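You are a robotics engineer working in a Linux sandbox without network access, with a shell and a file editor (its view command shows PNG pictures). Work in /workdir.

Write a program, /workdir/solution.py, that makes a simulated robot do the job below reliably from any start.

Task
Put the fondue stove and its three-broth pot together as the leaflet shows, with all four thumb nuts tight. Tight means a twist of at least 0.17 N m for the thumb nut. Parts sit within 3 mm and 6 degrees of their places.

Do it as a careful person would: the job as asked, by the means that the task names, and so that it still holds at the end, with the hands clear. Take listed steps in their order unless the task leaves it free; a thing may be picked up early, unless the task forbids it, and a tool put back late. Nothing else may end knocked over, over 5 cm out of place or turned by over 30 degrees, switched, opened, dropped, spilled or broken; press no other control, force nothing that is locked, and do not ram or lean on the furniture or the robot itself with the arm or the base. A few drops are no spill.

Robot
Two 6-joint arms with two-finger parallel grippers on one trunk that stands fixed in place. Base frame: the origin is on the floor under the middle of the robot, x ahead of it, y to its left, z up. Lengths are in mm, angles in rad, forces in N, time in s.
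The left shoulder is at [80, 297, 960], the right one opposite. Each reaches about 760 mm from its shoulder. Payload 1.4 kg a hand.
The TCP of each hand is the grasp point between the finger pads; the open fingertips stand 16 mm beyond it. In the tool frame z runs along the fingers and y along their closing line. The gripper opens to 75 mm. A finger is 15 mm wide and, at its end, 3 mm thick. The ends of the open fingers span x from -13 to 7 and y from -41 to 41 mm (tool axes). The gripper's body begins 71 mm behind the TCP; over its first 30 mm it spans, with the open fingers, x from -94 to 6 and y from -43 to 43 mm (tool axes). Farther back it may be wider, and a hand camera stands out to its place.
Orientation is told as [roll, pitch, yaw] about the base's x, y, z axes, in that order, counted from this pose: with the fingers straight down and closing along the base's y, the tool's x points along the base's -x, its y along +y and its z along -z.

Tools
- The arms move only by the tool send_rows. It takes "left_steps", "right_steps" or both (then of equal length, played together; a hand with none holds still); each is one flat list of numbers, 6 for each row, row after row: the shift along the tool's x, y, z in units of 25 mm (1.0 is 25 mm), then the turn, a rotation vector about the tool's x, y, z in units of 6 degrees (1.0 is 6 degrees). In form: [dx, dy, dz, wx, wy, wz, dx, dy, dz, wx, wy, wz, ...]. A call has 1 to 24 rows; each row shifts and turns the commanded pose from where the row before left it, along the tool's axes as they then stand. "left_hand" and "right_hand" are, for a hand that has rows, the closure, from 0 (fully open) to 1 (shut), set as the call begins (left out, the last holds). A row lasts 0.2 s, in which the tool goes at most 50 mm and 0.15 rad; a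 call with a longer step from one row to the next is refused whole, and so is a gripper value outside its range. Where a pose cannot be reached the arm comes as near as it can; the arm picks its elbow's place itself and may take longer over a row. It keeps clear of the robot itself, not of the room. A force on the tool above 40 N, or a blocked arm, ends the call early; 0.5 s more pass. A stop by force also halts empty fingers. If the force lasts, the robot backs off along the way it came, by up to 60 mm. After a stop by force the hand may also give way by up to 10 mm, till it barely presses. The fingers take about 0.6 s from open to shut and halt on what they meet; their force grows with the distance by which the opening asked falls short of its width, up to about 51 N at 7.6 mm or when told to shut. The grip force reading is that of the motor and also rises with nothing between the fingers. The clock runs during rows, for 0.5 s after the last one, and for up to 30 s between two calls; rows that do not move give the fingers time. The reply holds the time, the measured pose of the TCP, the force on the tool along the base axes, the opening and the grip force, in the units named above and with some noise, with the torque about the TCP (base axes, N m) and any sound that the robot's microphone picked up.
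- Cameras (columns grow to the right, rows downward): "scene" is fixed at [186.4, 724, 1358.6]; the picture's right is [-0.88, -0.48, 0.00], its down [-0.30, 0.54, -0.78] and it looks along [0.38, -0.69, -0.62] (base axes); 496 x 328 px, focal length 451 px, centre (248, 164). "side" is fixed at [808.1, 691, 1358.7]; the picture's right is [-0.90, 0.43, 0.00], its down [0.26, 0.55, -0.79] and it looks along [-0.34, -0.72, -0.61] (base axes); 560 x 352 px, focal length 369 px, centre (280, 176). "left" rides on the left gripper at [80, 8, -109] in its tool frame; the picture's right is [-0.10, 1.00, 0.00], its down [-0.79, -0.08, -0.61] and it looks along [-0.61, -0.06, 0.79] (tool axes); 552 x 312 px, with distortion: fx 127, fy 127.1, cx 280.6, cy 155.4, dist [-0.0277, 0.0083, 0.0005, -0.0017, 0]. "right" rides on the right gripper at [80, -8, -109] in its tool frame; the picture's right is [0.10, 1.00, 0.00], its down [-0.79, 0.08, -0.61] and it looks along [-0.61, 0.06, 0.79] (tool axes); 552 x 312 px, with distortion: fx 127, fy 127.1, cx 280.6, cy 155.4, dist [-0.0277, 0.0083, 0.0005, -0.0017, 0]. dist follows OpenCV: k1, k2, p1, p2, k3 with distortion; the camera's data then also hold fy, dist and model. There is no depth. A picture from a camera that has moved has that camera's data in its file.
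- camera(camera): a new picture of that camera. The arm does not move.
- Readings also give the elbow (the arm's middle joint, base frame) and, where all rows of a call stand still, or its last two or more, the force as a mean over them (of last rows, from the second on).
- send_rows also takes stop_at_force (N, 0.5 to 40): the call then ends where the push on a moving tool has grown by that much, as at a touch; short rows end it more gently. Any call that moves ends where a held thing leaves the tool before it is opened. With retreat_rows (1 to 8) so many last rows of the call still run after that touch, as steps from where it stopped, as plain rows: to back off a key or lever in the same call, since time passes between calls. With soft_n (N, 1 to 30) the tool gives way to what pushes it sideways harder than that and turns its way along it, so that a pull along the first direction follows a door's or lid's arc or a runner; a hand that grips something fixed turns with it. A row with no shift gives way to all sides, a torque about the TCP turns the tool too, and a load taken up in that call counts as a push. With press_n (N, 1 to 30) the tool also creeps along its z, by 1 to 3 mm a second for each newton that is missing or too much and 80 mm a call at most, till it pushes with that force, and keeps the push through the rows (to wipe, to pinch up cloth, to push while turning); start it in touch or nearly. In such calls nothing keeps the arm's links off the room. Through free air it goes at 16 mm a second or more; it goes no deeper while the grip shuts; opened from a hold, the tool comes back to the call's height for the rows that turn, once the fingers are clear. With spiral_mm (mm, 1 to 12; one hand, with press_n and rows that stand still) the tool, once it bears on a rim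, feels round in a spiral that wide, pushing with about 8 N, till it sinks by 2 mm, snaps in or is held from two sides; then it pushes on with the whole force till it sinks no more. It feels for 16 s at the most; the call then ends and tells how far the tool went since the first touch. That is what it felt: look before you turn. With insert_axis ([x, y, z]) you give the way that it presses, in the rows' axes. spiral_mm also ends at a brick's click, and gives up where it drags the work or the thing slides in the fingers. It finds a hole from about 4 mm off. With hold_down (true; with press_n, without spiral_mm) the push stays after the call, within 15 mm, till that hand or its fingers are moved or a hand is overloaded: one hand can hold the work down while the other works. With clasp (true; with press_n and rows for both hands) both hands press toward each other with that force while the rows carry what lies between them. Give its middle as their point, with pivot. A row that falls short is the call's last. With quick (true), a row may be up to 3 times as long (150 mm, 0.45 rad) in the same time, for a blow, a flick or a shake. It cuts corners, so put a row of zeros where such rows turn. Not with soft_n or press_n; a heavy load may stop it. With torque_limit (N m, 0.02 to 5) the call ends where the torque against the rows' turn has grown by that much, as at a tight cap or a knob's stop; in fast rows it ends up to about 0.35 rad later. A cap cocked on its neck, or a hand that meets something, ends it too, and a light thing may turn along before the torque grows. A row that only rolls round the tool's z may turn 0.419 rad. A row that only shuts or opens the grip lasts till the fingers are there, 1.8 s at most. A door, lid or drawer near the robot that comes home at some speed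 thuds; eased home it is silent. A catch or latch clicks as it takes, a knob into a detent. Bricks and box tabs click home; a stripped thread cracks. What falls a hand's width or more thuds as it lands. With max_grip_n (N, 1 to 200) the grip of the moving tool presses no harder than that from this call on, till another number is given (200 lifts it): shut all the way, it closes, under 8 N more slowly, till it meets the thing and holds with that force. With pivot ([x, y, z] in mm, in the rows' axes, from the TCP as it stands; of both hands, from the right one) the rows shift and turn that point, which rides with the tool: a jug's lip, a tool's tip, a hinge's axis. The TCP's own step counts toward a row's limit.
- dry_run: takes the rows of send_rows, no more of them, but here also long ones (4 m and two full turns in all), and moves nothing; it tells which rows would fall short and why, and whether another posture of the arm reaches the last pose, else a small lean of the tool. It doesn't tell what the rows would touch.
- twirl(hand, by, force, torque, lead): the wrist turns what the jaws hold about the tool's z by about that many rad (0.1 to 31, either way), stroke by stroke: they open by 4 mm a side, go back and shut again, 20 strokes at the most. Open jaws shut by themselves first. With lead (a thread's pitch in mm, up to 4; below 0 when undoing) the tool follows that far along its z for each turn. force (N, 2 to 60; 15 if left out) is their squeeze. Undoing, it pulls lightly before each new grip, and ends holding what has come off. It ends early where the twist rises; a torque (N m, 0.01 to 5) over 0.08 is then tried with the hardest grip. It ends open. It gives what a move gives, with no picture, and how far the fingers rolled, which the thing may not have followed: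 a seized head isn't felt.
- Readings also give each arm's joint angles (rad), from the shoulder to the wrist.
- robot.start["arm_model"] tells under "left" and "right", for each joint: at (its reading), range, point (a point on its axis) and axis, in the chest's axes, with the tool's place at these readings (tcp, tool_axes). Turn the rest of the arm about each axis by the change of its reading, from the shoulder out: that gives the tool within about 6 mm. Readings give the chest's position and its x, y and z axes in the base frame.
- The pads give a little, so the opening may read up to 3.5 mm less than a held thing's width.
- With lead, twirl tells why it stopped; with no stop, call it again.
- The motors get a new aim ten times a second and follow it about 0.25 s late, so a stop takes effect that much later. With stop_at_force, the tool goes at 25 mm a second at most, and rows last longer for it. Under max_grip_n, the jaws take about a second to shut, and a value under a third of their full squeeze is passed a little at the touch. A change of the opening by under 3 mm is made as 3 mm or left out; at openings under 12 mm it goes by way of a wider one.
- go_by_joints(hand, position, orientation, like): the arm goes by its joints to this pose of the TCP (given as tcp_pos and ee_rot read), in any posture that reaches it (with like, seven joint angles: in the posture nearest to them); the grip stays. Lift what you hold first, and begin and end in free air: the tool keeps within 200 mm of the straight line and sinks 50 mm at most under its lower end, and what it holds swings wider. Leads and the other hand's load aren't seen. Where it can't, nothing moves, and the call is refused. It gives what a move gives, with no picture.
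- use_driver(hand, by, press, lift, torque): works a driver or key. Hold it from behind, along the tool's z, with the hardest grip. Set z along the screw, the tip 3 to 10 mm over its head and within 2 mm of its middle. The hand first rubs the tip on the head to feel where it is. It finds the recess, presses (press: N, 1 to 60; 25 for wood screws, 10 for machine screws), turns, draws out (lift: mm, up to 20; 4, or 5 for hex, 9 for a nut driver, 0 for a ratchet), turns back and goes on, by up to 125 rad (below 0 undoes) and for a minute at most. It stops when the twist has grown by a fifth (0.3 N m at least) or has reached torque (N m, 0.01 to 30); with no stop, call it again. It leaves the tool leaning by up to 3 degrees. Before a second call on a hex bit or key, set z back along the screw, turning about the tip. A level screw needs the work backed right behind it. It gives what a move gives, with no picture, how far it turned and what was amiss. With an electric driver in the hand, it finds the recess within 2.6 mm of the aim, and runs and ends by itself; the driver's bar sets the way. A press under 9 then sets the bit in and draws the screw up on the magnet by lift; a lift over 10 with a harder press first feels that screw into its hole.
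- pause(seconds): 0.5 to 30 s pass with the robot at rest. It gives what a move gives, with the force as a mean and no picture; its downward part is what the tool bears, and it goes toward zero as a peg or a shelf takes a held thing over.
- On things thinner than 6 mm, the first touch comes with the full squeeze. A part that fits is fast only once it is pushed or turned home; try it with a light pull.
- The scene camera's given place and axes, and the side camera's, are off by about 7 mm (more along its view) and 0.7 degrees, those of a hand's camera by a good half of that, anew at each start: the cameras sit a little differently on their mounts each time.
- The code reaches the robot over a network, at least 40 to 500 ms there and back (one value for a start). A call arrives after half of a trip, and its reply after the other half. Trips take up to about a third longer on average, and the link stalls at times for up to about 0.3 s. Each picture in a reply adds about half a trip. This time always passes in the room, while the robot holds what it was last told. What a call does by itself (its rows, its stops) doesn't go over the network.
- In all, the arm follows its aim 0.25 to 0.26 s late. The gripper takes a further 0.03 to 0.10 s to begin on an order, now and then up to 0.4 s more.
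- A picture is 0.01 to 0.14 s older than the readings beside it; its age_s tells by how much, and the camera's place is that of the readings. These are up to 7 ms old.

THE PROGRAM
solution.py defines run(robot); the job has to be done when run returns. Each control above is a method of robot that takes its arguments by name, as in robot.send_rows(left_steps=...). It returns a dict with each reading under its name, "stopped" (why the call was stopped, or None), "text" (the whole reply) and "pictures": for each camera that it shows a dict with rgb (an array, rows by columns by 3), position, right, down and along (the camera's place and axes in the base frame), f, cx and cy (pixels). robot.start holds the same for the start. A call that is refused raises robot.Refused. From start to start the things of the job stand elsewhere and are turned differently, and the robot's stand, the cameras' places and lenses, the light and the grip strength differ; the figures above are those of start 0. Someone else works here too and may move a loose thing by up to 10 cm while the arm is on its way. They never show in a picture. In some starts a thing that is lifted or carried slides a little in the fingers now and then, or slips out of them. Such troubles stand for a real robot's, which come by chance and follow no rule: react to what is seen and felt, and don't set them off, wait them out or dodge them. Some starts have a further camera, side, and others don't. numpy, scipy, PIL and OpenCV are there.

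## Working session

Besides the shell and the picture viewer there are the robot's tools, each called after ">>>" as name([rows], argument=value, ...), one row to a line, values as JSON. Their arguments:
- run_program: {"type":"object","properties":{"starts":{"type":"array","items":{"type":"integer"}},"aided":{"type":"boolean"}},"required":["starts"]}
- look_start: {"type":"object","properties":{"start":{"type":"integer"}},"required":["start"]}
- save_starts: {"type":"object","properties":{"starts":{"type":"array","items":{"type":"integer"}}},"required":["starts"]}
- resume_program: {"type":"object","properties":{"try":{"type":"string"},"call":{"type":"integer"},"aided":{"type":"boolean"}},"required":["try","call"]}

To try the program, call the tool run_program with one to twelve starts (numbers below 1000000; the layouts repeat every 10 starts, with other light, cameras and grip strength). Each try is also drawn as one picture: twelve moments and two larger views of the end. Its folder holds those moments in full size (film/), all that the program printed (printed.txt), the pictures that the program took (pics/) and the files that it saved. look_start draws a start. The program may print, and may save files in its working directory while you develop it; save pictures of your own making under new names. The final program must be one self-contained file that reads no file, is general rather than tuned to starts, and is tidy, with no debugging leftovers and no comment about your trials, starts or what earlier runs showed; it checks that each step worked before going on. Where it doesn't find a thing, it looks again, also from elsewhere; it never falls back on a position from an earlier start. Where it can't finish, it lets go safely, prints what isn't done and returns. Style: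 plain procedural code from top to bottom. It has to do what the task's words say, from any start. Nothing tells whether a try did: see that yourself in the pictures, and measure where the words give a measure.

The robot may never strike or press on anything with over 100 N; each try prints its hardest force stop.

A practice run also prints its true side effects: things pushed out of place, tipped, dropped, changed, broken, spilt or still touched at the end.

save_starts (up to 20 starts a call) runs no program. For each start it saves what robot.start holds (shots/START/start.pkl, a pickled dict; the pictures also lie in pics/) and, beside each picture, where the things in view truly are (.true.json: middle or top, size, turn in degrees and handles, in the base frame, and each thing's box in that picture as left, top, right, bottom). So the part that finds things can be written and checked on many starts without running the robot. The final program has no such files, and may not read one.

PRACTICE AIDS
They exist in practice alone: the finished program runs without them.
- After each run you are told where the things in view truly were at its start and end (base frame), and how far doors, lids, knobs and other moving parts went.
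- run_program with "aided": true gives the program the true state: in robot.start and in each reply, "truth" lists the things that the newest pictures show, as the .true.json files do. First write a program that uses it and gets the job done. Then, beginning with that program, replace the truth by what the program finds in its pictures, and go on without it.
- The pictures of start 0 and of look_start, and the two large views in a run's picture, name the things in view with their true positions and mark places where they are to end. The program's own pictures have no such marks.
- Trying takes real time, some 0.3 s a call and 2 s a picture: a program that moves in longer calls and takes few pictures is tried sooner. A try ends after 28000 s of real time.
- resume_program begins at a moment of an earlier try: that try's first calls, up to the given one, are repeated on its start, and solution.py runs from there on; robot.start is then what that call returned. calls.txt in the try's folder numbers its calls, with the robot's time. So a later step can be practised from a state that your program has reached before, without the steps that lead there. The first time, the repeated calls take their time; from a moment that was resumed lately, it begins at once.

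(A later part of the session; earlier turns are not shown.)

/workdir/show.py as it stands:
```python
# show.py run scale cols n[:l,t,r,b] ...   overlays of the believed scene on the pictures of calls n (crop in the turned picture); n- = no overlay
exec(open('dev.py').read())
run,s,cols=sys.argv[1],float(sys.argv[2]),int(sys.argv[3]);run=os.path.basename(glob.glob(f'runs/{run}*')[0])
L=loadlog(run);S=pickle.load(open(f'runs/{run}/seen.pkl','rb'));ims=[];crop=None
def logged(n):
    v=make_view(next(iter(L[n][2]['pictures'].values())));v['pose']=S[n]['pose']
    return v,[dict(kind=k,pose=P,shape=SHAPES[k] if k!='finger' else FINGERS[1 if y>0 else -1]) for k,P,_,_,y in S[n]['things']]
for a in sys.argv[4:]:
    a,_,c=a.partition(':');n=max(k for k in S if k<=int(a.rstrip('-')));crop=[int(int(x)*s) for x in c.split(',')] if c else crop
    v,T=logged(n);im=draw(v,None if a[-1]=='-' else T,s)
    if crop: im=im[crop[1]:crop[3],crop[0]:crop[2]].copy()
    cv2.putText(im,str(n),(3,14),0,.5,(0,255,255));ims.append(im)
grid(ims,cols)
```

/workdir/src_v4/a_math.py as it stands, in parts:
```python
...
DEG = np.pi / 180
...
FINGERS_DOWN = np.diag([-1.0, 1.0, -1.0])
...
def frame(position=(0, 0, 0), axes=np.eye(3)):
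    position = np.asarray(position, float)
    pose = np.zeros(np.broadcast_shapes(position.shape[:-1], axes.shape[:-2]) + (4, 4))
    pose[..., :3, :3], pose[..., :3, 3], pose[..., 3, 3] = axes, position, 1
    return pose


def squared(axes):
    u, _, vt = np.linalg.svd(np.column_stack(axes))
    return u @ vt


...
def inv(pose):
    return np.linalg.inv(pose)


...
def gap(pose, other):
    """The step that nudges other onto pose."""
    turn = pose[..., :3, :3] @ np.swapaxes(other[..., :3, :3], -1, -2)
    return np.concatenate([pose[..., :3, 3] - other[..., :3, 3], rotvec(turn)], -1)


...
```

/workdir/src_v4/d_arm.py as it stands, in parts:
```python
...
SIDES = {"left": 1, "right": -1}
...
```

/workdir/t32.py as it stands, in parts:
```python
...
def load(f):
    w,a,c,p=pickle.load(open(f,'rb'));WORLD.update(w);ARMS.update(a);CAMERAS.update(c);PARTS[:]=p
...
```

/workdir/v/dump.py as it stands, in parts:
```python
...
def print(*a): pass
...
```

```bash
cd /workdir; f() { awk -v a=$2 -v b=$3 '$1>=a && $1<=b' runs/021_start$1/notes.txt | grep -v "stroke\| at \|width" | sed 's/\. / /g; s/\.\]/]/g' | cut -c1-120; echo; }; n=$(grep "fit snuffer" runs/021_start50/notes.txt | head -1 | cut -d' ' -f1); f 50 $n $((n+42)); grep -n "left nut\|TROUBLE" runs/021_start59/notes.txt | head -8 | cut -c1-140
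```

```text
172  left cover 0.98/92 [-0.1 0 -0.4 -0.4 -0.4 0.8] base 0.74/230 [547 -54.5 -0.3]
172 fit snuffer [546.3 -54.9] right cost 3.3 tilt 40 
177   regain snuffer 0.56 0.57
177  hover snuffer 0.56/68 [-0.6 -1 0]
179   regain snuffer 0.55 0.57
179  hover snuffer 0.55/74 [0.4 -0.1 -0]
182   regain snuffer 0.49 0.63
182  shut snuffer 0.63/59 [-1.3 0.5 1.4 2.4 2.9 1.8]
184   regain snuffer 0.42 0.55
184  lifted snuffer 0.55/59 [-2.8 3.8 6.8 7.3 -4.3 -4.9] 14.6 [-0.1, 0.4, -1.9]
186   regain snuffer 0.66 0.84
186  over snuffer 0.84/49 base 0.82/208 [-0 -2.5 25.5 5.2 4.1 10.8]
190   above snuffer 0.81/52 [-0.1 0.7 9.5 0.1 0 0.3]
197   sunk snuffer 0.81/52 [-0.6 0.5 -4.1 -0.2 0.8 0.2]
198  probe snuffer 0.84/52 [-1.5 0.1 -3.3 0 1.1 0.1]
200   centred snuffer 0.84/52 [2 -0.2 -3.4 0.1 0.8 -0.1]
204  left snuffer 0.92/57 [-0.9 0.1 -0.4 0.2 -0 -0.1] base 0.75/243 [546.4 -55.7 -0.8]
204 fit leg [614.3 10.4] left cost 1.4 tilt 60 
207  hover leg 0.93/78 [-1.5 -0.7 0]
209  hover leg 0.98/70 [-0.3 0.1 0]
212  shut leg 1.00/51 [0.4 0.1 -0 -0.2 -0.1 -0.3]
214  lifted leg 0.98/45 [2.3 -0 0.6 -0.5 0.6 0.2] 19.4 [0.3, -0.6, -1.2]

172:417  left nut 0.77/38 [-0.9 0.5 -2.2 0.1 -0.1 0.3] base 0.94/33 [503.7 -103.5 -1.]
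177:425 TROUBLE a nut doesn't show on its rod 
212:515  left nut 0.68/40 [0.2 -0.1 0.3 -0.2 -0.2 0.3] base 0.83/23 [509.2 -100.4 -0.7]
286:726  left nut 0.93/42 [0.1 -0.3 0.6 -0. -0.1 -0.5] base 0.99/31 [504. -102.7 -0.]
357:915  left nut 1.00/37 [0. -0. 0.4 0. -0.1 0.2] base 0.97/102 [505.6 -102.3 -0.8]
411:1060 TROUBLE no nut is to be seen 
417:1090 TROUBLE no nut is to be seen 
423:1120 TROUBLE no nut is to be seen 
```

```bash
cd /workdir; f() { awk -v a=$2 -v b=$3 '$1>=a && $1<=b' runs/021_start$1/notes.txt | grep -v "stroke\| at \|width\|hover" | sed 's/\. / /g; s/\.\]/]/g' | cut -c1-120; echo; }; f 53 1570 1640;  f 67 1330 1395
```

```text
1571   regain guard 0.54 0.48
1571  shut guard 0.54/75 [-1.1 -0.7 0.8 -0 -0 0.3]
1573   regain guard 0.59 0.64
1573  lifted guard 0.59/70 [-1.1 -0.7 0.2 0 -0.1 -0] 3.2 [0.2, 0.4, -2.6]
1575   regain guard 0.64 0.74
1575  over guard 0.64/75 base 0.83/6 [-6.4 10.3 20.4 0.1 2.1 2.5]
1579   regain guard 0.52 0.60
1579   above guard 0.52/77 [-0.2 0.7 9.7 0.3 -0.2 0.2]
1591   sunk guard 0.52/77 [2.2 -0.7 -8.4 -0.5 1.3 -0.1]
1592   regain guard 0.69 0.66
1592  probe guard 0.69/58 [0.5 -0.6 -8.1 -0.5 1.2 -0.2]
1594   centred guard 0.69/58 [8.2 1.2 -2.7 -0.6 -0.8 -0.1]
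1598   regain guard 0.15 0.69
1598  left guard 0.69/81 [7.2 -1.8 4.6 -1.7 -3.5 4.5] base 0.00/0 [610.7 -104.8 1.9]
1600  left guard 0.76/68 [7.5 -2 4.7 -1.7 -4.2 4.6] base 1.00/7 [611.5 -106.9 2.5]
1602  left guard 0.76/69 [7.7 -1.7 4.8 -0.8 -4.1 4.8] base 0.92/3 [612 -106.7 1.6]
1602 TROUBLE the guard doesn't sit in its place 
1602 fit guard [612.4 -107] right cost 1.8 tilt 60 
1608   regain guard 0.58 0.60
1612   regain guard 0.24 0.72
1612  shut guard 0.72/58 [1.8 0.7 -3 2.3 -3.9 -3.8]
1614   regain guard 0.55 0.60
1614  lifted guard 0.55/78 [1.6 1.1 -3 2.6 -3.9 -3.3] 3.8 [-1.3, 0.8, -2.9]
1616   regain guard 0.45 0.43
1616  over guard 0.45/79 base 0.00/0 [-3.3 2.2 25.6 -0.2 0.7 1.9]
1620   regain guard 0.37 0.42
1621   above guard 0.37/78 [0.5 0.6 10.8 0.1 -0.3 0.2]
1634   sunk guard 0.37/78 [1.7 0.2 -4.6 -0.4 0.8 -0.3]
1635   regain guard 0.68 0.69
1635  probe guard 0.68/60 [1.3 0.2 -4.6 -0.4 0.6 -0.6]
1636   lower guard 0.68/60 [1.6 0.4 -2.2 0.3 -1 -0.2] [5.7, 2.5, -0.4]
1637   lower guard 0.68/60 [1.5 0.1 -4 0.1 -0.9 -0.1] [3.2, 1.1, 0.9]
1638   lower guard 0.68/60 [1.6 -0.8 -4.2 0.2 -1 -0.3] [0.5, -0.3, -0.6]
1639   lower guard 0.68/60 [1.4 -0.7 -4.5 0.2 -0.8 -0.2] [-1.5, -0.4, -0.1]

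1332   regain guard 0.51 0.52
1334   above guard 0.51/92 [1.6 -0.4 10.3 0 -0.2 -0.1]
1346   sunk guard 0.51/92 [-0.1 -0.3 -9.2 -1 1.3 -0.1]
1347   regain guard 0.61 0.49
1347  probe guard 0.61/70 [0.5 -1.3 -7.9 -0.8 0.9 -0]
1349   centred guard 0.61/70 [1.3 -0.6 -8.3 -0.8 0.9 -0.1]
1353   regain guard 0.57 0.56
1353  left guard 0.57/82 [-3.6 4.7 1.5 3.5 2.3 -0.2] base 0.75/8 [563.2 -38.5 2]
1355   regain guard 0.68 0.75
1355  left guard 0.68/62 [-5.1 4.9 3 4.6 4.1 -0.1] base 0.94/29 [564.2 -38.8 1]
1357   regain guard 0.42 0.58
1357  left guard 0.58/73 [-8.7 4.3 6.3 3.6 5.9 -2.4] base 0.97/7 [563.4 -39.6 0.6]
1357 TROUBLE the guard doesn't sit in its place 
1357 fit guard [564.3 -39.2] right cost 1.6 tilt 60 
1359   regain guard 0.62 0.57
1361   regain guard 0.55 0.69
1364   regain guard 0.37 0.66
1364  shut guard 0.66/67 [0.6 2.7 0.1 6.4 -0.9 -0.4]
1366   regain guard 0.47 0.51
1366  lifted guard 0.47/71 [0.7 2.5 -0.2 6.2 -1.2 -0.9] 3.7 [0.7, -0.6, -2.6]
1368   regain guard 0.36 0.37
1368  over guard 0.36/70 base 0.22/1 [0 -1.9 24.6 -0.7 0 0.8]
1372   regain guard 0.48 0.62
1374   above guard 0.62/64 [0 -0.3 8.7 -0.1 0.4 -0]
1383   sunk guard 0.62/64 [0.6 -0.4 -8.4 -0.8 1.1 0]
1384   regain guard 0.57 0.65
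1384  probe guard 0.57/44 [-0.9 0.3 -8.6 -0.8 1.4 0.2]
1384   centred guard 0.57/44 [-0.8 0.3 -8.5 -0.8 1.4 0.2]
1388   regain guard 0.68 0.51
1388  left guard 0.68/79 [-0.9 -0.1 -0.1 -0.3 -0.2 0.2] base 0.00/0 [566 -38.5 2.3]
```

```bash
cd /workdir; export OMP_NUM_THREADS=1 OPENBLAS_NUM_THREADS=1; python3 t34.py 021_start53 right 1589 1598 | cut -c1-150;  python3 t34.py 021_start67 right 1346 1353 | cut -c1-150; cat > t46.py <<'E'
# t46.py run kind : truth of a kind whenever it changes
import pickle,glob,sys,numpy as np
L=pickle.load(open(glob.glob(f'runs/{sys.argv[1]}*')[0]+'/log.pkl','rb'));last=None
a,b=(int(x) for x in sys.argv[3:5])
for n,(name,k,r) in enumerate(L):
    for t in r.get('truth') or []:
        if sys.argv[2] in t['name'] and a<=n<=b:
            v=np.r_[t.get('middle',t.get('top')),t.get('tilt',0)]
            if last is None or abs(v-last).max()>.9: print(n,name,v.round(1));last=v
E
python3 t46.py 021_start50 snuff 195 2000
```

```text
1346 rows 2 2164.8 dc -0.00  0.21 -0.03 | dq  0.01  0.15  0.04  0.08  0.12 -0.05 | lag -0.17  0.48 -0.22 -0.72 -0.84  0.67
1347 cam 0 2164.8 dc -0.00 -0.00  0.00 | dq -0.03 -0.19  0.31 -0.14 -0.18 -0.06 | lag -0.14  0.66 -0.53 -0.58 -0.67  0.73
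1348 rows 2 2166.8 dc  0.10  0.00  0.12 | dq -0.00  0.19 -0.32  0.12  0.04  0.03 | lag -0.03  0.47 -0.09 -0.71 -0.71  0.70
1349 rows 2 2167.8 dc  0.11  0.00  0.24 | dq  0.05  0.03  0.06 -0.09  0.04  0.03 | lag  0.03  0.44  0.10 -0.62 -0.74  0.66
1350 rows 2 2168.9 dc -0.11  0.04 -0.71 | dq -0.13  0.06 -0.32  0.25 -0.05 -0.05 | lag  0.05  0.42 -0.30 -0.37 -0.42  0.69
1351 rows 1 2169.9 dc  0.00 -0.00  0.00 | dq  0.01 -0.20  0.37 -1.50  0.07  0.12 | lag  0.04  0.61 -0.67  1.12 -0.49  0.58
1352 rows 5 2171.6 dc -0.12 -0.31 -9.06 | dq -0.08 -0.11 -9.07  8.30 -0.35  0.22 | lag  0.00  0.41 -0.65  1.19 -0.13  0.42
1353 cam 0 2171.6 dc -0.00 -0.00  0.00 | dq  0.02 -0.17  0.31 -0.02 -0.02  0.06 | lag -0.02  0.58 -0.97  1.21 -0.11  0.35Traceback (most recent call last):
  File "/workdir/t46.py", line 9, in <module>
    if last is None or abs(v-last).max()>.9: print(n,name,v.round(1));last=v
                                                          ~~~~~~~^^^
TypeError: unsupported operand type(s) for *: 'NoneType' and 'float'
```

```bash
cd /workdir; export OMP_NUM_THREADS=1 OPENBLAS_NUM_THREADS=1; python3 t34.py 021_start53 left 1589 1598 | cut -c1-150; sed -i "s/t.get('tilt',0)/t.get('tilt') or 0/" t46.py; python3 t46.py 021_start50 snuff 195 2000; python3 t46.py 021_start67 guard 1340 1360;  python3 show.py 021_start67 2.2 3 1347:170,40,390,230 1353:170,40,390,230 1355:170,40,390,230
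```

```text
1589 idle 0 2573.4 dc  0.00  0.00  0.00 | dq  0.00  0.00  0.00  0.00  0.00  0.00 | lag -0.24  0.24 -0.06 -0.09 -0.07 -1.09
1590 idle 0 2574.5 dc  0.00  0.00  0.00 | dq  0.00  0.00  0.00  0.00  0.00  0.00 | lag -0.24  0.24 -0.06 -0.09 -0.07 -1.09
1591 idle 0 2575.6 dc  0.00  0.00  0.00 | dq  0.00  0.00  0.00  0.00  0.00  0.00 | lag -0.24  0.24 -0.06 -0.09 -0.07 -1.09
1593 idle 0 2577.5 dc -0.00 -0.00  0.00 | dq -0.01 -0.01 -0.01  0.03 -0.00 -0.01 | lag -0.23  0.26 -0.05 -0.12 -0.07 -1.08
1594 idle 0 2578.5 dc  0.00  0.00  0.00 | dq  0.00  0.00  0.00  0.00  0.00  0.00 | lag -0.23  0.26 -0.05 -0.12 -0.07 -1.08
1595 idle 0 2579.6 dc  0.00  0.00  0.00 | dq  0.00  0.00  0.00  0.00  0.00  0.00 | lag -0.23  0.26 -0.05 -0.12 -0.07 -1.08
1596 idle 0 2580.6 dc  0.00  0.00  0.00 | dq  0.00  0.00  0.00  0.00  0.00  0.00 | lag -0.23  0.26 -0.05 -0.12 -0.07 -1.08
1597 idle 0 2582.3 dc  0.00  0.00  0.00 | dq  0.00  0.00  0.00  0.00  0.00  0.00 | lag -0.23  0.26 -0.05 -0.12 -0.07 -1.08Traceback (most recent call last):
  File "/workdir/t46.py", line 9, in <module>
    if last is None or abs(v-last).max()>.9: print(n,name,v.round(1));last=v
                                                          ~~~~~~~^^^
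TypeError: unsupported operand type(s) for *: 'NoneType' and 'float'
Traceback (most recent call last):
  File "/workdir/t46.py", line 9, in <module>
    if last is None or abs(v-last).max()>.9: print(n,name,v.round(1));last=v
                                                          ~~~~~~~^^^
TypeError: unsupported operand type(s) for *: 'NoneType' and 'float'
```

View /workdir/v/m.png

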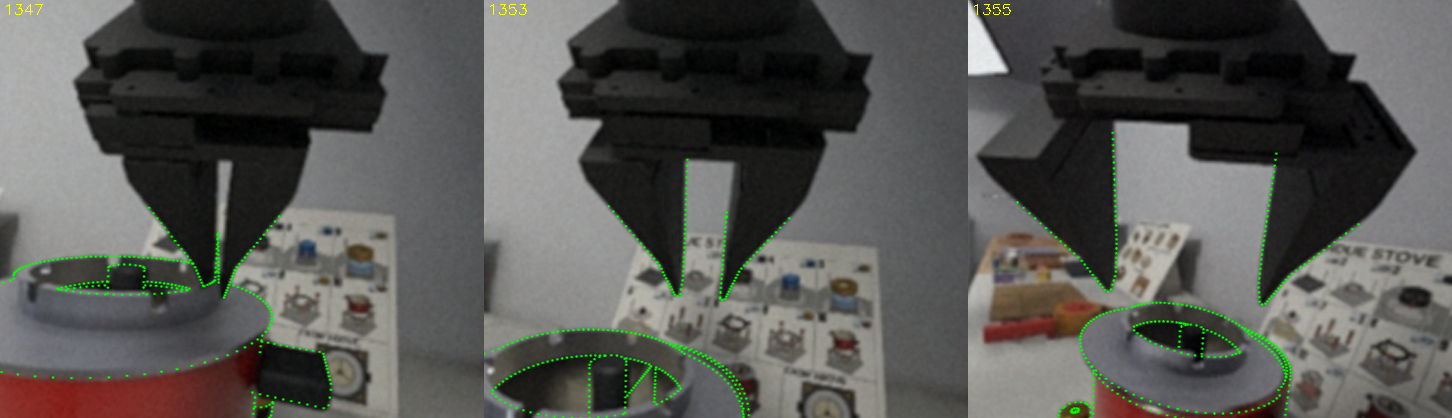

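```bash
cd /workdir; export OMP_NUM_THREADS=1 OPENBLAS_NUM_THREADS=1; python3 - <<'E'
import pickle
L=pickle.load(open('runs/021_start67/log.pkl','rb'))
print([t for t in L[1353][2]['truth'] if 'guard' in t['name']])
E
python3 t34.py 021_start53 right 1589 1598 2>&1| cut -c1-150 | head; grep -n "fit guard" runs/021_start53/notes.txt; cat t34.py
```

```text
[{'name': 'splash guard', 'centre': [566.0, -28.0, 939.0], 'size': [144.0, 144.0, 23.0], 'yaw': -113.0, 'tilt': 6, 'foot_top_z': [919.0, 959.0]}]
640:1561 fit guard [608.3 -106.3] right cost 1.8 tilt 50 
663:1602 fit guard [612.4 -107.] right cost 1.8 tilt 60 
# commanded vs measured joints in a run with exact resyncs: series(run) -> {arm: list of dict}
exec(open('dev.py').read())
def series(run):
    L=pickle.load(open(glob.glob(f'runs/{run}*/log.pkl')[0],'rb'));st=L[0][2];out={a:[] for a in SIDES};WORLD.clear()
    for a in SIDES: ARMS[a]=make_arm(st,a)
    take_readings(st);told={a:None for a in SIDES};t=0
    mount={a:inv(forward(ARMS[a],ARMS[a]['angles'])[0])@frame(st['pictures'][a]['position'],squared([st['pictures'][a][k] for k in('right','down','along')])) for a in SIDES}
    for n,(name,k,r) in enumerate(L[1:],1):
        if name=='camera':
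            a=k['camera'];p=r['pictures'][a];P=frame(p['position'],squared([p['right'],p['down'],p['along']]))@inv(mount[a])
            if told[a] is not None: q=inverse(ARMS[a],P,ARMS[a]['angles'])[0];out[a].append(dict(n=n,kind='cam',q=q,c=inverse(ARMS[a],told[a],q)[0],t=t,rows=0))
            continue
        take_readings(r);t=r['t']
        for a in SIDES:
            kind='idle';rows=0
            if name=='go_by_joints' and k['hand']==a: told[a]=frame(k['position'],Rotation.from_euler('xyz',k['orientation']).as_matrix()@FINGERS_DOWN);kind='sync'
            elif a+'_steps' in k:
                kind='rows';R=np.reshape(k[a+'_steps'],(-1,6));rows=len(R)
                for row in R:
                    if told[a] is not None: told[a]=told[a]@frame(row[:3]*25,rot(row[3:]*6*DEG))
                if r['stopped'] or 'press_n' in k or 'out of reach' in r['text']: told[a]=None
            if told[a] is not None: out[a].append(dict(n=n,kind=kind,rows=rows,t=t,q=ARMS[a]['angles'].copy(),c=inverse(ARMS[a],told[a],ARMS[a]['angles'])[0],F=r[a+'_ft_force'],w=r[a+'_gripper_width']))
    return out
if __name__=='__main__':
    S=series(sys.argv[1])[sys.argv[2]];lo,hi=map(int,sys.argv[3:5])
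    for p,s in zip(S,S[1:]):
        if lo<=s['n']<=hi: print(s['n'],s['kind'],s['rows'],'%.1f'%s['t'],'dc',' '.join('%5.2f'%x for x in (s['c']-p['c'])[:3]/DEG),'| dq',' '.join('%5.2f'%x for x in (s['q']-p['q'])/DEG),'| lag',' '.join('%5.2f'%x for x in (s['c']-s['q'])/DEG))
```

```bash
cd /workdir; export OMP_NUM_THREADS=1 OPENBLAS_NUM_THREADS=1; sed -i "s/t.get('middle',t.get('top'))/t['centre']/" t46.py; python3 t46.py 021_start50 snuff 195 2000; echo; python3 t46.py 021_start67 guard 1340 1360; echo; python3 t46.py 021_start53 guard 1585 1602; grep "STOP\|REACH" runs/021_start53/notes.txt | grep -v "torque grew" | cut -c1-150 | tail -5; grep -c -i refus runs/021*/calls.txt | tr '\n' ' '; grep -i refus runs/021*/calls.txt | cut -c1-260 | head -5
```

```text
195 send_rows [547. -52. 819.   6.]
196 send_rows [547. -53. 816.   6.]
197 send_rows [547. -53. 814.   6.]
199 send_rows [548. -52. 814.   6.]
201 send_rows [547. -52. 813.   6.]
549 send_rows [547. -51. 813.   6.]
622 send_rows [546. -51. 813.   6.]

1340 send_rows [570. -31. 939.   1.]
1341 send_rows [571. -31. 939.   1.]
1342 send_rows [572. -31. 937.   1.]
1343 send_rows [572. -31. 936.   0.]
1344 send_rows [572. -30. 934.   0.]
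1345 send_rows [571. -32. 937.   2.]
1346 send_rows [572. -33. 934.   0.]
1348 send_rows [572. -32. 934.   0.]
1351 send_rows [566. -28. 939.   6.]

1585 send_rows [ 607. -112.  941.    0.]
1586 send_rows [ 607. -112.  940.    0.]
1587 send_rows [ 608. -112.  939.    0.]
1589 send_rows [ 609. -112.  935.    0.]
1591 send_rows [ 610. -112.  934.    0.]
1593 send_rows [ 619. -112.  939.    5.]
433 STOP stopped in row 2 (left hand): it sank and bears again, or is held from two sides; the commanded pose is now the measured one
532 STOP stopped in row 2 (right hand): it sank and bears again, or is held from two sides; the commanded pose is now the measured one
846 STOP stopped in row 2 (right hand): it sank and bears again, or is held from two sides; the commanded pose is now the measured one
1510 REACH  row 1 (row 1: the arm can't take that pose from this posture; short by 0.0 mm and 0.07 rad)
runs/021_start50/calls.txt:0 runs/021_start51/calls.txt:0 runs/021_start52/calls.txt:0 runs/021_start53/calls.txt:0 runs/021_start54/calls.txt:0 runs/021_start55/calls.txt:0 runs/021_start56/calls.txt:0 runs/021_start57/calls.txt:0 runs/021_start58/calls.txt:0 runs/021_start59/calls.txt:0 runs/021_start62/calls.txt:0 runs/021_start67/calls.txt:0 
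```

```bash
cd /workdir; cat > t47.py <<'E'
# t47.py run : end state from the aided truth: offset from the legs' middle, height error, tilt
import pickle,glob,sys,numpy as np,os
Z=dict(dish=762,cup=770,tin=779,cover=793,snuffer=810,ring=843,pot=885,divider=900,guard=934)
for d in sorted(glob.glob(f'runs/{sys.argv[1]}*')):
    L=pickle.load(open(d+'/log.pkl','rb'));last={};seen={}
    for n,(name,k,r) in enumerate(L):
        T=r.get('truth') or []
        for nm in {t['name'] for t in T}: last[nm]=[t for t in T if t['name']==nm];seen[nm]=n
    legs=[t['centre'] for nm in last if 'leg' in nm for t in last[nm]]
    c=np.mean(legs,0)[:2];out=[]
    for kind,z in Z.items():
        for nm in last:
            if kind in nm.split() :
                t=last[nm][0];p=np.array(t['centre'][:2],float)
                if kind=='divider':
                    y=np.radians(t['yaw']-90);p=p+16.5*np.array([np.cos(y),np.sin(y)])
                out.append(f"{kind[:3]} {(p-c)[0]:.0f},{(p-c)[1]:.0f}"+(f" z{t['centre'][2]-z:+.0f}" if abs(t['centre'][2]-z)>1 else '')+(f" t{t['tilt']}" if t.get('tilt') else '')+(f" y{t['yaw']:.0f}" if kind in('pot','divider','ring') else ''))
    print(d[-2:],len(legs),' | '.join(out))
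E
python3 t47.py 021
```

```text
50 4 dis -1,-1 | cup -2,-1 | tin -2,-0 | cov -2,-0 | snu -4,-2 z+3 t6 | rin 0,-0 y90 | pot 1,1 y-55 | div -156,-366 z-112 y-95 | gua -143,-187 z-183
51 4 dis 1,-1 | cup 1,-1 | tin 2,-1 | cov 2,-1 | snu 2,-1 | rin 1,-1 y-89 | pot 1,-1 y-88 | div 1,-1 y150 | gua 1,-1
52 4 dis 0,0 | cup 1,-1 | tin 1,-1 | cov 1,0 | snu 1,0 | rin 0,0 y-91 | pot 0,1 y-90 | div 3,3 y149 | gua 1,3
53 4 dis 0,0 | cup 0,0 | tin 1,0 | cov 1,1 | snu 2,1 | rin 0,-1 y-89 | pot -1,-2 y-90 | div -2,-2 y32 | gua -1,-1
54 4 dis -0,-0 | cup 0,-0 | tin 2,-0 | cov 2,-0 | snu 2,-2 | rin 0,0 y-91 | pot -0,-0 y89 | div -0,0 y153 | gua -2,0
55 4 dis -0,-0 | cup -0,-0 | tin 0,-0 | cov 0,-0 | snu 2,-0 | rin 0,-0 y-88 | pot 2,-0 y91 | div 1,-1 y32 | gua 2,-0
56 4 dis 1,0 | cup 1,1 | tin 0,1 | cov 1,0 | snu 0,0 | rin 0,0 y-90 | pot 1,0 y91 | div 2,-1 y-89 | gua 1,0
57 4 dis -1,-0 | cup 0,-0 | tin 1,-0 | cov 1,-0 | snu 1,-1 | rin 1,-0 y-90 | pot 2,-0 y-92 | div 2,-1 y30 | gua 3,1
58 4 dis 1,-0 | cup -0,-0 | tin -0,-1 | cov -1,-1 | snu -0,-0 | rin 1,-0 y179 | pot 2,-0 y-91 | div 2,-2 y28 | gua 3,-0
59 4 dis 2,0 | cup 0,-1 | tin 0,-1 | cov 0,-2 | snu 0,-1 | rin 0,0 y-90 | pot 112,-306 z-100 y-85 | div -161,-347 z-112 y-107 | gua -164,-190 z-183
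62 4 dis 1,-0 | cup 2,-0 | tin 2,-0 | cov 2,-0 | snu 2,-0 | rin 1,-0 y-91 | pot 2,-0 y-90 | div 1,0 y146 | gua 3,0
67 4 dis 0,0 | cup 2,0 | tin 2,0 | cov 2,2 | snu 4,2 | rin 0,0 y-89 | pot 0,-0 y-87 | div 2,-3 y38 | gua 0,-0
```

```bash
cd /workdir; sed -i "s/t.get('tilt') or 0\]/t.get('tilt') or 0,t.get('yaw') or 0]/" t46.py; n=$(grep "fit divider" runs/021_start67/notes.txt | head -1 | cut -d' ' -f1); awk -v a=$n '$1>=a && $1<=a+52' runs/021_start67/notes.txt | grep -v "regain\| at \|width" | sed 's/\. / /g; s/\.\]/]/g' | cut -c1-120; python3 t46.py 021_start67 divider $((n+8)) 1400 | awk '{printf "%s:%s%s,%s,%s,%s,%s ", $1,$3,$4,$5,$6,$7,$8}'; echo; python3 t46.py 021_start67 pot $((n-25)) 1400 | awk '{printf "%s:%s%s,%s,%s,%s,%s ", $1,$3,$4,$5,$6,$7,$8}'
```

```text
1246  left pot 0.77/172 [0.4 1.1 2 0.2 -0.1 -0.3] base 0.00/0 [564.2 -37.6 0.6]
1246 fit divider [564.1 -37] right cost 1.0 tilt 60 
1248  hover divider 0.51/113 [-1.9 -1.7 -1.4]
1251  hover divider 0.48/106 [0.8 -0.9 0.1]
1256  shut divider 0.41/95 [-0.9 1 1.5 -0.2 0.3 0.3]
1258  lifted divider 0.34/91 [-0.9 1 1.5 -0.2 0.3 0.3] 16.7 [0.0, 0.2, -3.4]
1261  over divider 0.70/98 base 0.00/0 [-8.2 0.7 93.1 -0 0.7 -0.3]
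1264   above divider 0.71/92 [-0.3 0.7 8.9 0.5 -0 1]
1280   sunk divider 0.71/92 [1.3 2.6 -15 -0.5 1.9 1.2]
1281  probe divider 0.78/92 [-1.1 1.8 -14.6 -0.3 1.9 -0]
1283   lower divider 0.89/83 [-1.7 0.8 -27.2 0.1 -0.3 0.2] [3.4, 2.5, -1.2]
1285   lower divider 0.64/46 [-8 -4.4 -70 -2.6 4.4 7.7] [0.1, 0.1, -0.2]
1289   above divider 0.80/88 [-1.2 -0.9 9.2 -0 0.6 0.4]
1254:[463.,-397.,788.,0.,-88.] 1255:[459.,-398.,788.,0.,-89.] 1257:[454.,-396.,822.,1.,-89.] 1259:[5.47e+02,-7.80e+01,1.02e+03,1.00e+00,1.20e+01] 1260:[562.-26.,993.,1.,31.], 1261:[563.-26.,994.,1.,31.], 1262:[559.-20.,986.,0.,31.], 1263:[559.-18.,988.,0.,32.], 1265:[559.-18.,987.,0.,32.], 1267:[559.-19.,984.,0.,32.], 1268:[559.-19.,981.,1.,32.], 1269:[558.-19.,979.,1.,32.], 1270:[559.-18.,978.,1.,32.], 1271:[559.-19.,977.,1.,32.], 1272:[559.-18.,975.,1.,32.], 1274:[559.-17.,973.,1.,32.], 1275:[560.-17.,973.,1.,32.], 1276:[561.-17.,972.,1.,32.], 1277:[561.-17.,971.,1.,32.], 1278:[562.-16.,967.,2.,32.], 1280:[562.-16.,966.,2.,32.], 1282:[560.-17.,951.,0.,32.], 1284:[560.-18.,909.,0.,32.], 1286:[560.-18.,988.,0.,32.], 1287:[559.-18.,988.,0.,32.], 1288:[562.-19.,989.,1.,31.], 1289:[562.-19.,988.,1.,31.], 1290:[564.-17.,988.,1.,31.], 1291:[566.-15.,987.,1.,31.], 1293:[566.-15.,986.,1.,31.], 1294:[566.-14.,982.,2.,31.], 1295:[566.-14.,980.,2.,31.], 1297:[566.-14.,976.,2.,31.], 1298:[565.-14.,975.,2.,31.], 1299:[565.-14.,973.,3.,31.], 1300:[566.-15.,972.,3.,31.], 1301:[566.-14.,972.,3.,31.], 1303:[567.-14.,966.,4.,30.], 1304:[567.-14.,965.,4.,30.], 1305:[565.-15.,960.,4.,30.], 1307:[562.-16.,944.,1.,32.], 1309:[562.-17.,909.,1.,32.], 1311:[562.-17.,907.,1.,31.], 1312:[562.-17.,905.,1.,31.], 1313:[562.-17.,902.,1.,31.], 1315:[562.-17.,900.,0.,31.], 1345:[561.-18.,900.,0.,31.], 1346:[563.-20.,900.,0.,32.], 1351:[562.-21.,900.,0.,38.],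 
1221:[568.-31.,899.,1.,-88.], 1223:[569.-32.,899.,0.,-89.], 1224:[570.-31.,900.,0.,-89.], 1225:[570.-31.,899.,0.,-89.], 1226:[570.-31.,897.,0.,-89.], 1227:[569.-32.,894.,0.,-89.], 1229:[571.-30.,895.,0.,-89.], 1230:[571.-31.,894.,0.,-89.], 1232:[570.-31.,893.,0.,-89.], 1233:[569.-32.,890.,0.,-89.], 1234:[571.-31.,889.,0.,-89.], 1236:[570.-31.,886.,1.,-89.], 1237:[571.-31.,886.,1.,-89.], 1238:[572.-30.,885.,0.,-89.], 1242:[572.-30.,885.,0.,-90.], 1282:[571.-31.,885.,0.,-90.], 1303:[572.-30.,885.,0.,-90.], 1313:[571.-31.,885.,0.,-90.], 1346:[571.-33.,885.,0.,-90.], 1349:[571.-32.,885.,0.,-90.], 1351:[572.-32.,885.,0.,-87.], 1363:[571.-32.,885.,0.,-87.], 
```

```bash
cd /workdir; cat > t48.py <<'E'
# t48.py run name zseat: the truth's height and tilt per call once the part is near its seat
import pickle,glob,sys,numpy as np
for d in sorted(glob.glob(f'runs/{sys.argv[1]}*')):
    L=pickle.load(open(d+'/log.pkl','rb'));out=[];z0=float(sys.argv[3]);on=False;last=None
    for n,(name,k,r) in enumerate(L):
        for t in r.get('truth') or []:
            if sys.argv[2] in t['name'] and name!='camera':
                z=t['centre'][2]-z0
                if z>15: on=True;continue
                if on and -3<z<6:
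                    s=f"{z:.0f}"+(f"t{t['tilt']}" if t.get('tilt') else '')+('o' if any('_hand' in a for a in k) else '')
                    if last is not None and np.hypot(*np.subtract(t['centre'],last)[:2])>2.5: s+='J'
                    out.append(s);last=t['centre']
    print(d[-2:],' '.join(out[:26]))
E
python3 t48.py 02 guard 934; python3 t48.py 02 pot 885 | cut -c1-90
```

```text
43 5t1 3t1 3t2 3t2 2t1 1t1 0 0 0 0o 0 0
48 3t1 1t1 1 1 1 1 0 0 0 0o 0 0
50 
51 5t1 5t1 3t1 3t1 1 1 1 0 1t1 0o 0 0
52 5t1 5t1 4t2J 3t2 3t2 3t2 1J 0 0 0 0 0o 0 0
53 5 5 1 1 0 5t5J 5t5 5t5 5t5o 5t5 5t5o 5t5o 5t5o 5t5 5t5 5t5 5t5 5t5 5t3J 4t3 4t3 4t3 4t3 3t3 3t1 2t1
54 5t1 5t2 4t2 3t2 4t2 0o 0 0
55 4t1 4t1 1t1 1t1 1t1 1t1 1t1 0 0 0 0o 0 0
56 5t1 4t1 3t2 3t2 3t2 3t2 3t2 0 0 1 0o 0 0
57 4t1 4t1 2t1 1t1 1t1 1t1 1t1 1 0 0 0 0o 0 0
58 4 2t1 1t1 0 0 0 0 0 0 0o 0 0
59 
62 4t2 3t2 1 1 1 1 0 0o 0 0
67 5t1 5t1 3t1 2 0 3t2 0 0 0 0 5t6oJ 5t6 5t6o 5t6o 5t6o 5t6 5t6 5t1J 3t1 1 1 0o 0 0
43 5t1 5t1 4t1 4t1 4t1 4t1 4t1 4t1 4t2 4t2 0o 0 0o 0 0 0 0 0 0 0 0 0o 0 0 0 0
48 5t1 5t1 4t1 2t1 2t1 1t1 1t1 1t1 1t1 1t1 1t1 0o 0 0o 0 0 0o 0 0 0 0 0 0 0 0 0
50 
51 4t1 2t1 1t1 1t1 1t1 1t1 1t1 1t1 1t1 0o 0 0o 0o 0 0 0 0 0 0o 0 0o 0 0 0 0 0
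52 4t1 4t1 4t1 1t1 1t1 1t1 1t1 1t1 1t1 1t1 0o 0 0o 0 0 0 0o 0 0 0 0 0 0 0 0 0
53 5t1 2t1 1t1 1t1 1t1 1t1 3t1 1t1 1t1 1t1 1t1 1t1 0o 0 0o 0 0 0 0 0 0 0 0 0o 0 0
54 4t1 2t1 1t1 1t1 1t1 1t1 1t1 1t1 1t1 0o 0 0o 0 0 0 0 0 0 0o 0 0 0 0 0 0 0
55 5t2 5t2 4t2 3t2 3t2 0o 0 0o 0 0 0 0o 0 0 0 0 0 0 0 0 0 0 0 0 0 0
56 5t1 4t1 2t1 2t1 1t1 1t1 1t1 2t1 2t2 2t2 0o 0 0o 0o 0 0 0 0 0 0o 0 0 0 0 0 0
57 5t1 4t1 3t1 2t1 1t1 1t1 1t1 1t1 1t1 2t2 0o 0 0o 0 0 0 0o 0 0 0 0 0 0 0 0 0
58 3t1 2t1 1t1 1t1 1t1 1t1 0o 0 0o 0 0 0 0 0o 0 0 0 0 0 0 0 0 0 0 0 0
59 
62 3t1 2t1 1t1 1t1 0 0 0o 0 0 0o 0 0 0 0o 0 0 0 0 0 0 0 0 0 0 0 0
67 5 4 4 1t1 1t1 0 0 0 0 0 0o 0 0o 0 0 0 0 0 0o 0 0 0 0 0 0 0
```

```bash
cd /workdir; python3 - <<'E'
import pickle,numpy as np
np.set_printoptions(precision=2,suppress=True,linewidth=200)
for run,a,b in (('021_start53',1589,1596),('021_start67',1344,1352)):
    L=pickle.load(open(f'runs/{run}/log.pkl','rb'))
    for n in range(a,b):
        name,k,r=L[n]
        if name=='camera': continue
        print(n,np.reshape(k['right_steps'],(-1,6))[0][:3]*25,r['right_tcp_pos'],r['right_ee_rot'],r['right_ft_force'],r['right_moment'],r['right_gripper_width'],[x for x in r['text'].split('\n') if 'ound' in x])
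L=pickle.load(open('runs/021_start53/log.pkl','rb'))
for n in range(1508,1514): print(n,L[n][0],L[n][2].get('right_joint angles'))
print(L[1593][2]['right_joint angles'])
E
```

```text
1589 [1.34 0.05 1.13] [614.3, -158.1, 949.5] [-0.052, -0.852, 0.248] [-3.7, -1.1, -1.8] [-0.01, -0.07, 0.0] 3.2 []
1590 [1.43 0.3  1.01] [614.0, -157.3, 949.5] [-0.052, -0.85, 0.248] [-0.8, 0.2, 1.1] [0.01, -0.04, -0.01] 3.2 []
1591 [1.33 0.06 1.14] [614.9, -157.5, 948.7] [-0.054, -0.855, 0.248] [-4.8, -1.6, 1.4] [-0.05, 0.14, 0.03] 3.2 []
1593 [0.51 0.77 0.02] [620.4, -155.9, 953.9] [-0.068, -0.883, 0.263] [1.6, -0.8, 6.0] [-0.1, 0.26, 0.05] 2.6 []
1594 [ 5.3  -0.15  0.76] [620.4, -156.1, 953.4] [-0.07, -0.887, 0.264] [-1.4, -0.7, 7.3] [-0.1, 0.11, -0.01] 2.6 []
1595 [-18.3   -0.88  -1.78] [621.2, -155.8, 955.0] [-0.073, -0.89, 0.265] [-2.5, -0.9, 0.2] [-0.06, 0.03, 0.02] 2.6 []
1344 [ 1.25 -0.07  1.27] [572.1, -69.5, 961.6] [0.061, -0.831, 0.131] [-3.2, -1.8, 0.7] [-0.09, 0.03, 0.0] 2.8 []
1345 [ 1.25 -0.07  1.27] [572.5, -70.3, 961.2] [0.052, -0.829, 0.136] [-7.7, -10.3, 3.2] [0.46, 0.02, 0.62] 3.7 []
1346 [ 1.25 -0.06  1.27] [572.2, -70.7, 959.3] [0.047, -0.825, 0.139] [-2.5, -0.3, 3.4] [-0.13, 0.26, -0.01] 3.1 []
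1348 [1.1  0.78 0.08] [572.3, -70.6, 959.4] [0.049, -0.825, 0.139] [-1.3, -0.8, 3.5] [-0.12, 0.25, 0.0] 3.1 []
1349 [2.05 0.73 0.29] [572.2, -70.2, 958.9] [0.049, -0.825, 0.139] [-1.7, -1.6, 8.3] [-0.11, 0.31, 0.05] 3.1 []
1350 [-3.49 -1.33 -1.3 ] [573.0, -71.1, 959.9] [0.049, -0.825, 0.138] [0.9, 0.9, 6.9] [-0.07, 0.25, 0.03] 3.1 []
1351 [0. 0. 0.] [576.3, -69.5, 963.0] [0.061, -0.847, 0.127] [-1.0, -0.7, 0.6] [0.01, -0.04, -0.02] 20.1 []
1508 camera None
1509 send_rows [0.456, 0.778, 0.0, 1.176, 0.74, 2.443, 0.935]
1510 send_rows [0.456, 0.778, 0.0, 1.178, 0.742, 2.443, 0.934]
1511 send_rows [0.452, 0.817, 0.0, 0.894, 0.963, 2.442, 0.927]
1512 camera None
1513 send_rows [-0.138, 0.421, 0.0, 2.183, -0.616, 2.278, 0.258]
[0.272, 0.613, 0.0, 1.34, 0.307, 1.646, 0.007]
```

```bash
cd /workdir; cat > t49.py <<'E'
import glob,re,sys,collections,numpy as np
np.set_printoptions(precision=1,suppress=True)
S=collections.defaultdict(list)
for f in sorted(sum([glob.glob(f'runs/{r}*/notes.txt') for r in sys.argv[1:]],[])):
    for l in open(f):
        m=re.match(r'\d+\s+(probe|centred|left) (\w+) [\d.]+/\d+ \[(.*?)\]',l)
        if m: S[m[2],m[1]].append([float(x) for x in m[3].split()][:3])
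for kind in 'dish cup tin cover snuffer ring pot divider guard'.split():
    print(kind,' | '.join(f"{lab} {np.median(S[kind,lab],0)} sd {1.48*np.median(abs(S[kind,lab]-np.median(S[kind,lab],0)),0)}" for lab in('probe','centred','left')))
E
python3 t49.py 020 021
```

```text
dish probe [ 0.5 -1.  -5.1] sd [0.7 1.8 1.2] | centred [ 1.  -0.3 -5.7] sd [0.6 0.4 0.6] | left [ 0.2 -0.4  0.6] sd [0.4 0.4 0.1]
cup probe [ 1.4  0.7 -6.3] sd [0.8 0.9 0.4] | centred [ 1.6  1.  -6.6] sd [0.9 0.9 0.6] | left [0.9 0.3 0.2] sd [0.5 0.7 0.4]
tin probe [ 0.7  0.1 -8.7] sd [0.7 0.7 2.1] | centred [  1.1   0.4 -23.4] sd [0.9 0.9 0.6] | left [0.7 0.2 0.1] sd [0.6 0.7 0.4]
cover probe [ 0.1 -0.1 -8.4] sd [0.3 0.4 0.7] | centred [  0.9   0.5 -14.1] sd [0.4 0.7 0.4] | left [ 0.1 -0.3  0.2] sd [0.9 0.5 0.2]
snuffer probe [ 2.3  0.4 -4.2] sd [1.9 1.1 0.5] | centred [ 2.6  0.9 -4.1] sd [1.  1.3 0.9] | left [0.6 0.2 0. ] sd [1.  0.4 1. ]
ring probe [ 0.9 -0.2 -8.4] sd [1.6 0.8 1.3] | centred [  0.8  -0.6 -20.1] sd [0.6 0.4 0.5] | left [ 0.6 -0.4  1.2] sd [0.4 0.4 0.3]
pot probe [ 0.9 -0.2 -7.2] sd [0.9 0.4 0.7] | centred [ 1.   0.7 -7.4] sd [0.8 1.  0.4] | left [0.9 0.2 1. ] sd [0.5 0.4 0.7]
divider probe [ -1.1   0.  -15.8] sd [1.5 0.7 1.8] | centred [  0.1   0.9 -75.2] sd [0.4 0.4 1.3] | left [ 0.1 -0.6 -0.1] sd [0.8 0.9 0.3]
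guard probe [ 0.7  0.2 -7.2] sd [1.2 1.  1.3] | centred [ 1.8  0.7 -7.9] sd [1.2 0.8 0.9] | left [ 0.  -0.3  0.8] sd [1.4 0.7 1.2]
```

```bash
cd /workdir; export OMP_NUM_THREADS=1 OPENBLAS_NUM_THREADS=1; cat > t50.py <<'E'
exec(open('dev.py').read())
np.set_printoptions(precision=2,suppress=True,linewidth=200)
def tcp_(r,a): return frame(r[a+'_tcp_pos'],Rotation.from_euler('xyz',r[a+'_ee_rot']).as_matrix()@FINGERS_DOWN)
def cam_(p): return frame(p['position'],squared([p['right'],p['down'],p['along']]))
for run in sys.argv[1:]:
    L=pickle.load(open(glob.glob(f'runs/{run}*/log.pkl')[0],'rb'));st=L[0][2]
    for a in SIDES:
        M=inv(tcp_(st,a))@cam_(st['pictures'][a]);D={}
        for n,(name,k,r) in enumerate(L):
            if name=='camera' and k['camera']==a and L[n-1][0]=='send_rows':
                P=cam_(r['pictures'][a])@inv(M);T=tcp_(L[n-1][2],a);still=not np.any(L[n-1][1].get(a+'_steps',[1]))
                g=gap(P,T);D.setdefault(still,[]).append(np.r_[g[:3],g[3:]/DEG,(inv(T)@P)[:3,3]])
        print(run,a,M[:3,3])
        for s,v in D.items(): print('   still' if s else '   moved',len(v),np.median(v,0),np.std(v,0))
E
python3 t50.py 021_start56 021_start67
```

```text
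021_start56 left [  79.79    7.79 -109.21]
   moved 67 [ 0.28  0.23 -0.22  0.03 -0.02  0.05  0.16  0.33  0.14] [0.39 0.31 0.22 0.08 0.11 0.07 0.36 0.4  0.22]
   still 34 [ 0.65  0.26 -0.18  0.01 -0.1   0.03  0.35  0.64  0.  ] [0.33 0.23 0.2  0.05 0.07 0.05 0.17 0.34 0.22]
021_start56 right [  79.14   -8.08 -107.78]
   moved 94 [-0.28 -0.92 -1.11 -0.05 -0.   -0.01  1.64 -0.27  0.06] [0.71 1.1  0.45 0.08 0.1  0.07 0.55 0.64 0.32]
   still 58 [-0.46  0.49 -0.79 -0.04 -0.02 -0.03  1.35  0.42  0.08] [0.51 0.97 0.4  0.04 0.04 0.04 0.47 0.51 0.25]
021_start67 left [  80.32    8.32 -108.98]
   moved 81 [-0.23  0.24  0.45  0.04 -0.03  0.11 -0.17  0.15 -0.48] [0.39 0.24 0.35 0.07 0.11 0.07 0.47 0.24 0.28]
   still 39 [-0.24  0.27  0.53 -0.04 -0.06  0.1  -0.17 -0.06 -0.62] [0.19 0.19 0.19 0.1  0.08 0.05 0.19 0.22 0.24]
021_start67 right [  80.76   -6.95 -107.93]
   moved 86 [-0.48 -0.29 -0.12  0.05  0.07  0.04  0.59 -0.14 -0.41] [0.52 0.43 0.33 0.07 0.1  0.07 0.47 0.34 0.34]
   still 44 [-0.72 -0.12 -0.08  0.01  0.01  0.03  0.66 -0.23 -0.5 ] [0.49 0.4  0.2  0.04 0.06 0.05 0.38 0.24 0.38]
```

```bash
cd /workdir; export OMP_NUM_THREADS=1 OPENBLAS_NUM_THREADS=1; cat > t51.py <<'E'
exec(open('dev.py').read())
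np.set_printoptions(precision=2,suppress=True,linewidth=200)
def tcp_(r,a): return frame(r[a+'_tcp_pos'],Rotation.from_euler('xyz',r[a+'_ee_rot']).as_matrix()@FINGERS_DOWN)
def cam_(p): return frame(p['position'],squared([p['right'],p['down'],p['along']]))
for run in sys.argv[1:]:
    L=pickle.load(open(glob.glob(f'runs/{run}*/log.pkl')[0],'rb'));st=L[0][2]
    for a in SIDES:
        M=inv(tcp_(st,a))@cam_(st['pictures'][a]);A=[];b=[];N=[];X=[]
        for n,(name,k,r) in enumerate(L):
            if name=='camera' and k['camera']==a and L[n-1][0]=='send_rows':
                C=cam_(r['pictures'][a]);T=tcp_(L[n-1][2],a)
                A.append(np.c_[T[:3,:3],np.eye(3)]);b.append(C[:3,3]-T[:3,3]);N.append(n);X.append((inv(T)@C)[:3,3])
        A=np.concatenate(A);b=np.concatenate(b);X=np.array(X)
        x=np.linalg.lstsq(A,b,rcond=None)[0];x0=np.linalg.lstsq(A[:,:3],b,rcond=None)[0]
        print(run[-2:],a[0],'start',M[:3,3],'first5',X[:5].mean(0),'all',x0,'%.2f'%np.std(b-A[:,:3]@x0),'| with base bias',x,'%.2f'%np.std(b-A@x))
E
python3 t51.py 021_start56 021_start67 021_start52 021_start53 021_start58; python3 - <<'E'
import pickle
L=pickle.load(open('/workdir/runs/021_start56/log.pkl','rb'))
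print({k:v for k,v in L[101][2]['pictures']['right'].items() if k not in('file',)}); print([k for k in L[101][2]])
print([L[n][2]['left_tcp_pos'] for n in range(99,130) if L[n][0]!='camera'][:12])
E
```

```text
56 l start [  79.79    7.79 -109.21] first5 [  79.75    7.84 -109.28] all [  79.96    8.02 -109.12] 0.30 | with base bias [  80.21    7.81 -109.26    0.49   -0.04    0.03] 0.24
56 r start [  79.14   -8.08 -107.78] first5 [  80.52   -8.64 -107.81] all [  80.59   -7.99 -107.79] 0.48 | with base bias [  80.07   -7.85 -109.37    0.9     0.22   -1.58] 0.26
67 l start [  80.32    8.32 -108.98] first5 [  80.27    8.26 -109.37] all [  80.23    8.12 -109.41] 0.29 | with base bias [  80.19    7.85 -109.27   -0.03    0.37    0.07] 0.26
67 r start [  80.76   -6.95 -107.93] first5 [  81.11   -7.03 -108.23] all [  81.24   -7.23 -108.37] 0.37 | with base bias [  80.18   -7.85 -109.33   -0.28    0.75   -1.41] 0.25
52 l start [  79.66    8.04 -109.54] first5 [  79.85    7.99 -109.25] all [  80.01    8.01 -109.14] 0.29 | with base bias [  80.15    7.8  -109.27    0.31    0.15    0.01] 0.27
52 r start [  79.29   -7.34 -108.06] first5 [  80.39   -7.78 -107.85] all [  80.67   -7.67 -108.17] 0.30 | with base bias [  80.3    -7.83 -109.13    0.51    0.39   -0.87] 0.25
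53 l start [  80.2     8.14 -109.49] first5 [  80.28    7.55 -109.33] all [  80.21    7.52 -109.3 ] 0.26 | with base bias [  80.02    7.77 -109.32   -0.21   -0.24   -0.15] 0.25
53 r start [  80.13   -8.44 -107.8 ] first5 [  81.26   -8.5  -108.4 ] all [  81.43   -8.46 -108.55] 0.38 | with base bias [  80.     -7.87 -109.46   -0.18   -0.82   -1.67] 0.24
58 l start [  80.17    7.66 -109.5 ] first5 [  80.51    7.97 -109.38] all [  80.34    7.83 -109.46] 0.30 | with base bias [  80.02    7.8  -109.4    -0.26    0.21   -0.19] 0.27
58 r start [  81.03   -7.35 -107.9 ] first5 [  81.33   -7.39 -108.27] all [  81.44   -7.57 -108.66] 0.38 | with base bias [  80.29   -7.86 -109.18   -0.71    0.2    -1.15] 0.29
{'position': array([ 426. , -149.6,  893. ]), 'right': array([-0.8157,  0.5759, -0.053 ]), 'down': array([0.1936, 0.3583, 0.9133]), 'along': array([ 0.545 ,  0.7347, -0.4039]), 'f': 127.0, 'cx': 280.6, 'cy': 155.4, 'fy': 127.1, 'dist': array([-0.0277,  0.0083,  0.0005, -0.0017,  0.    ]), 'model': 'radial', 'age_s': 0.03}
['stopped', 'text', 'taken', 'truth', 'pictures']
[[283.0, 418.1, 1020.6], [283.0, 418.1, 1020.6], [283.0, 418.1, 1020.6], [283.0, 418.1, 1020.6], [283.0, 418.1, 1020.6], [283.1, 418.3, 1020.8], [283.2, 418.3, 1020.8], [283.2, 418.3, 1020.8], [283.2, 418.3, 1020.8], [283.2, 418.3, 1020.8], [283.2, 418.3, 1020.8], [283.3, 418.3, 1020.8]]
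```

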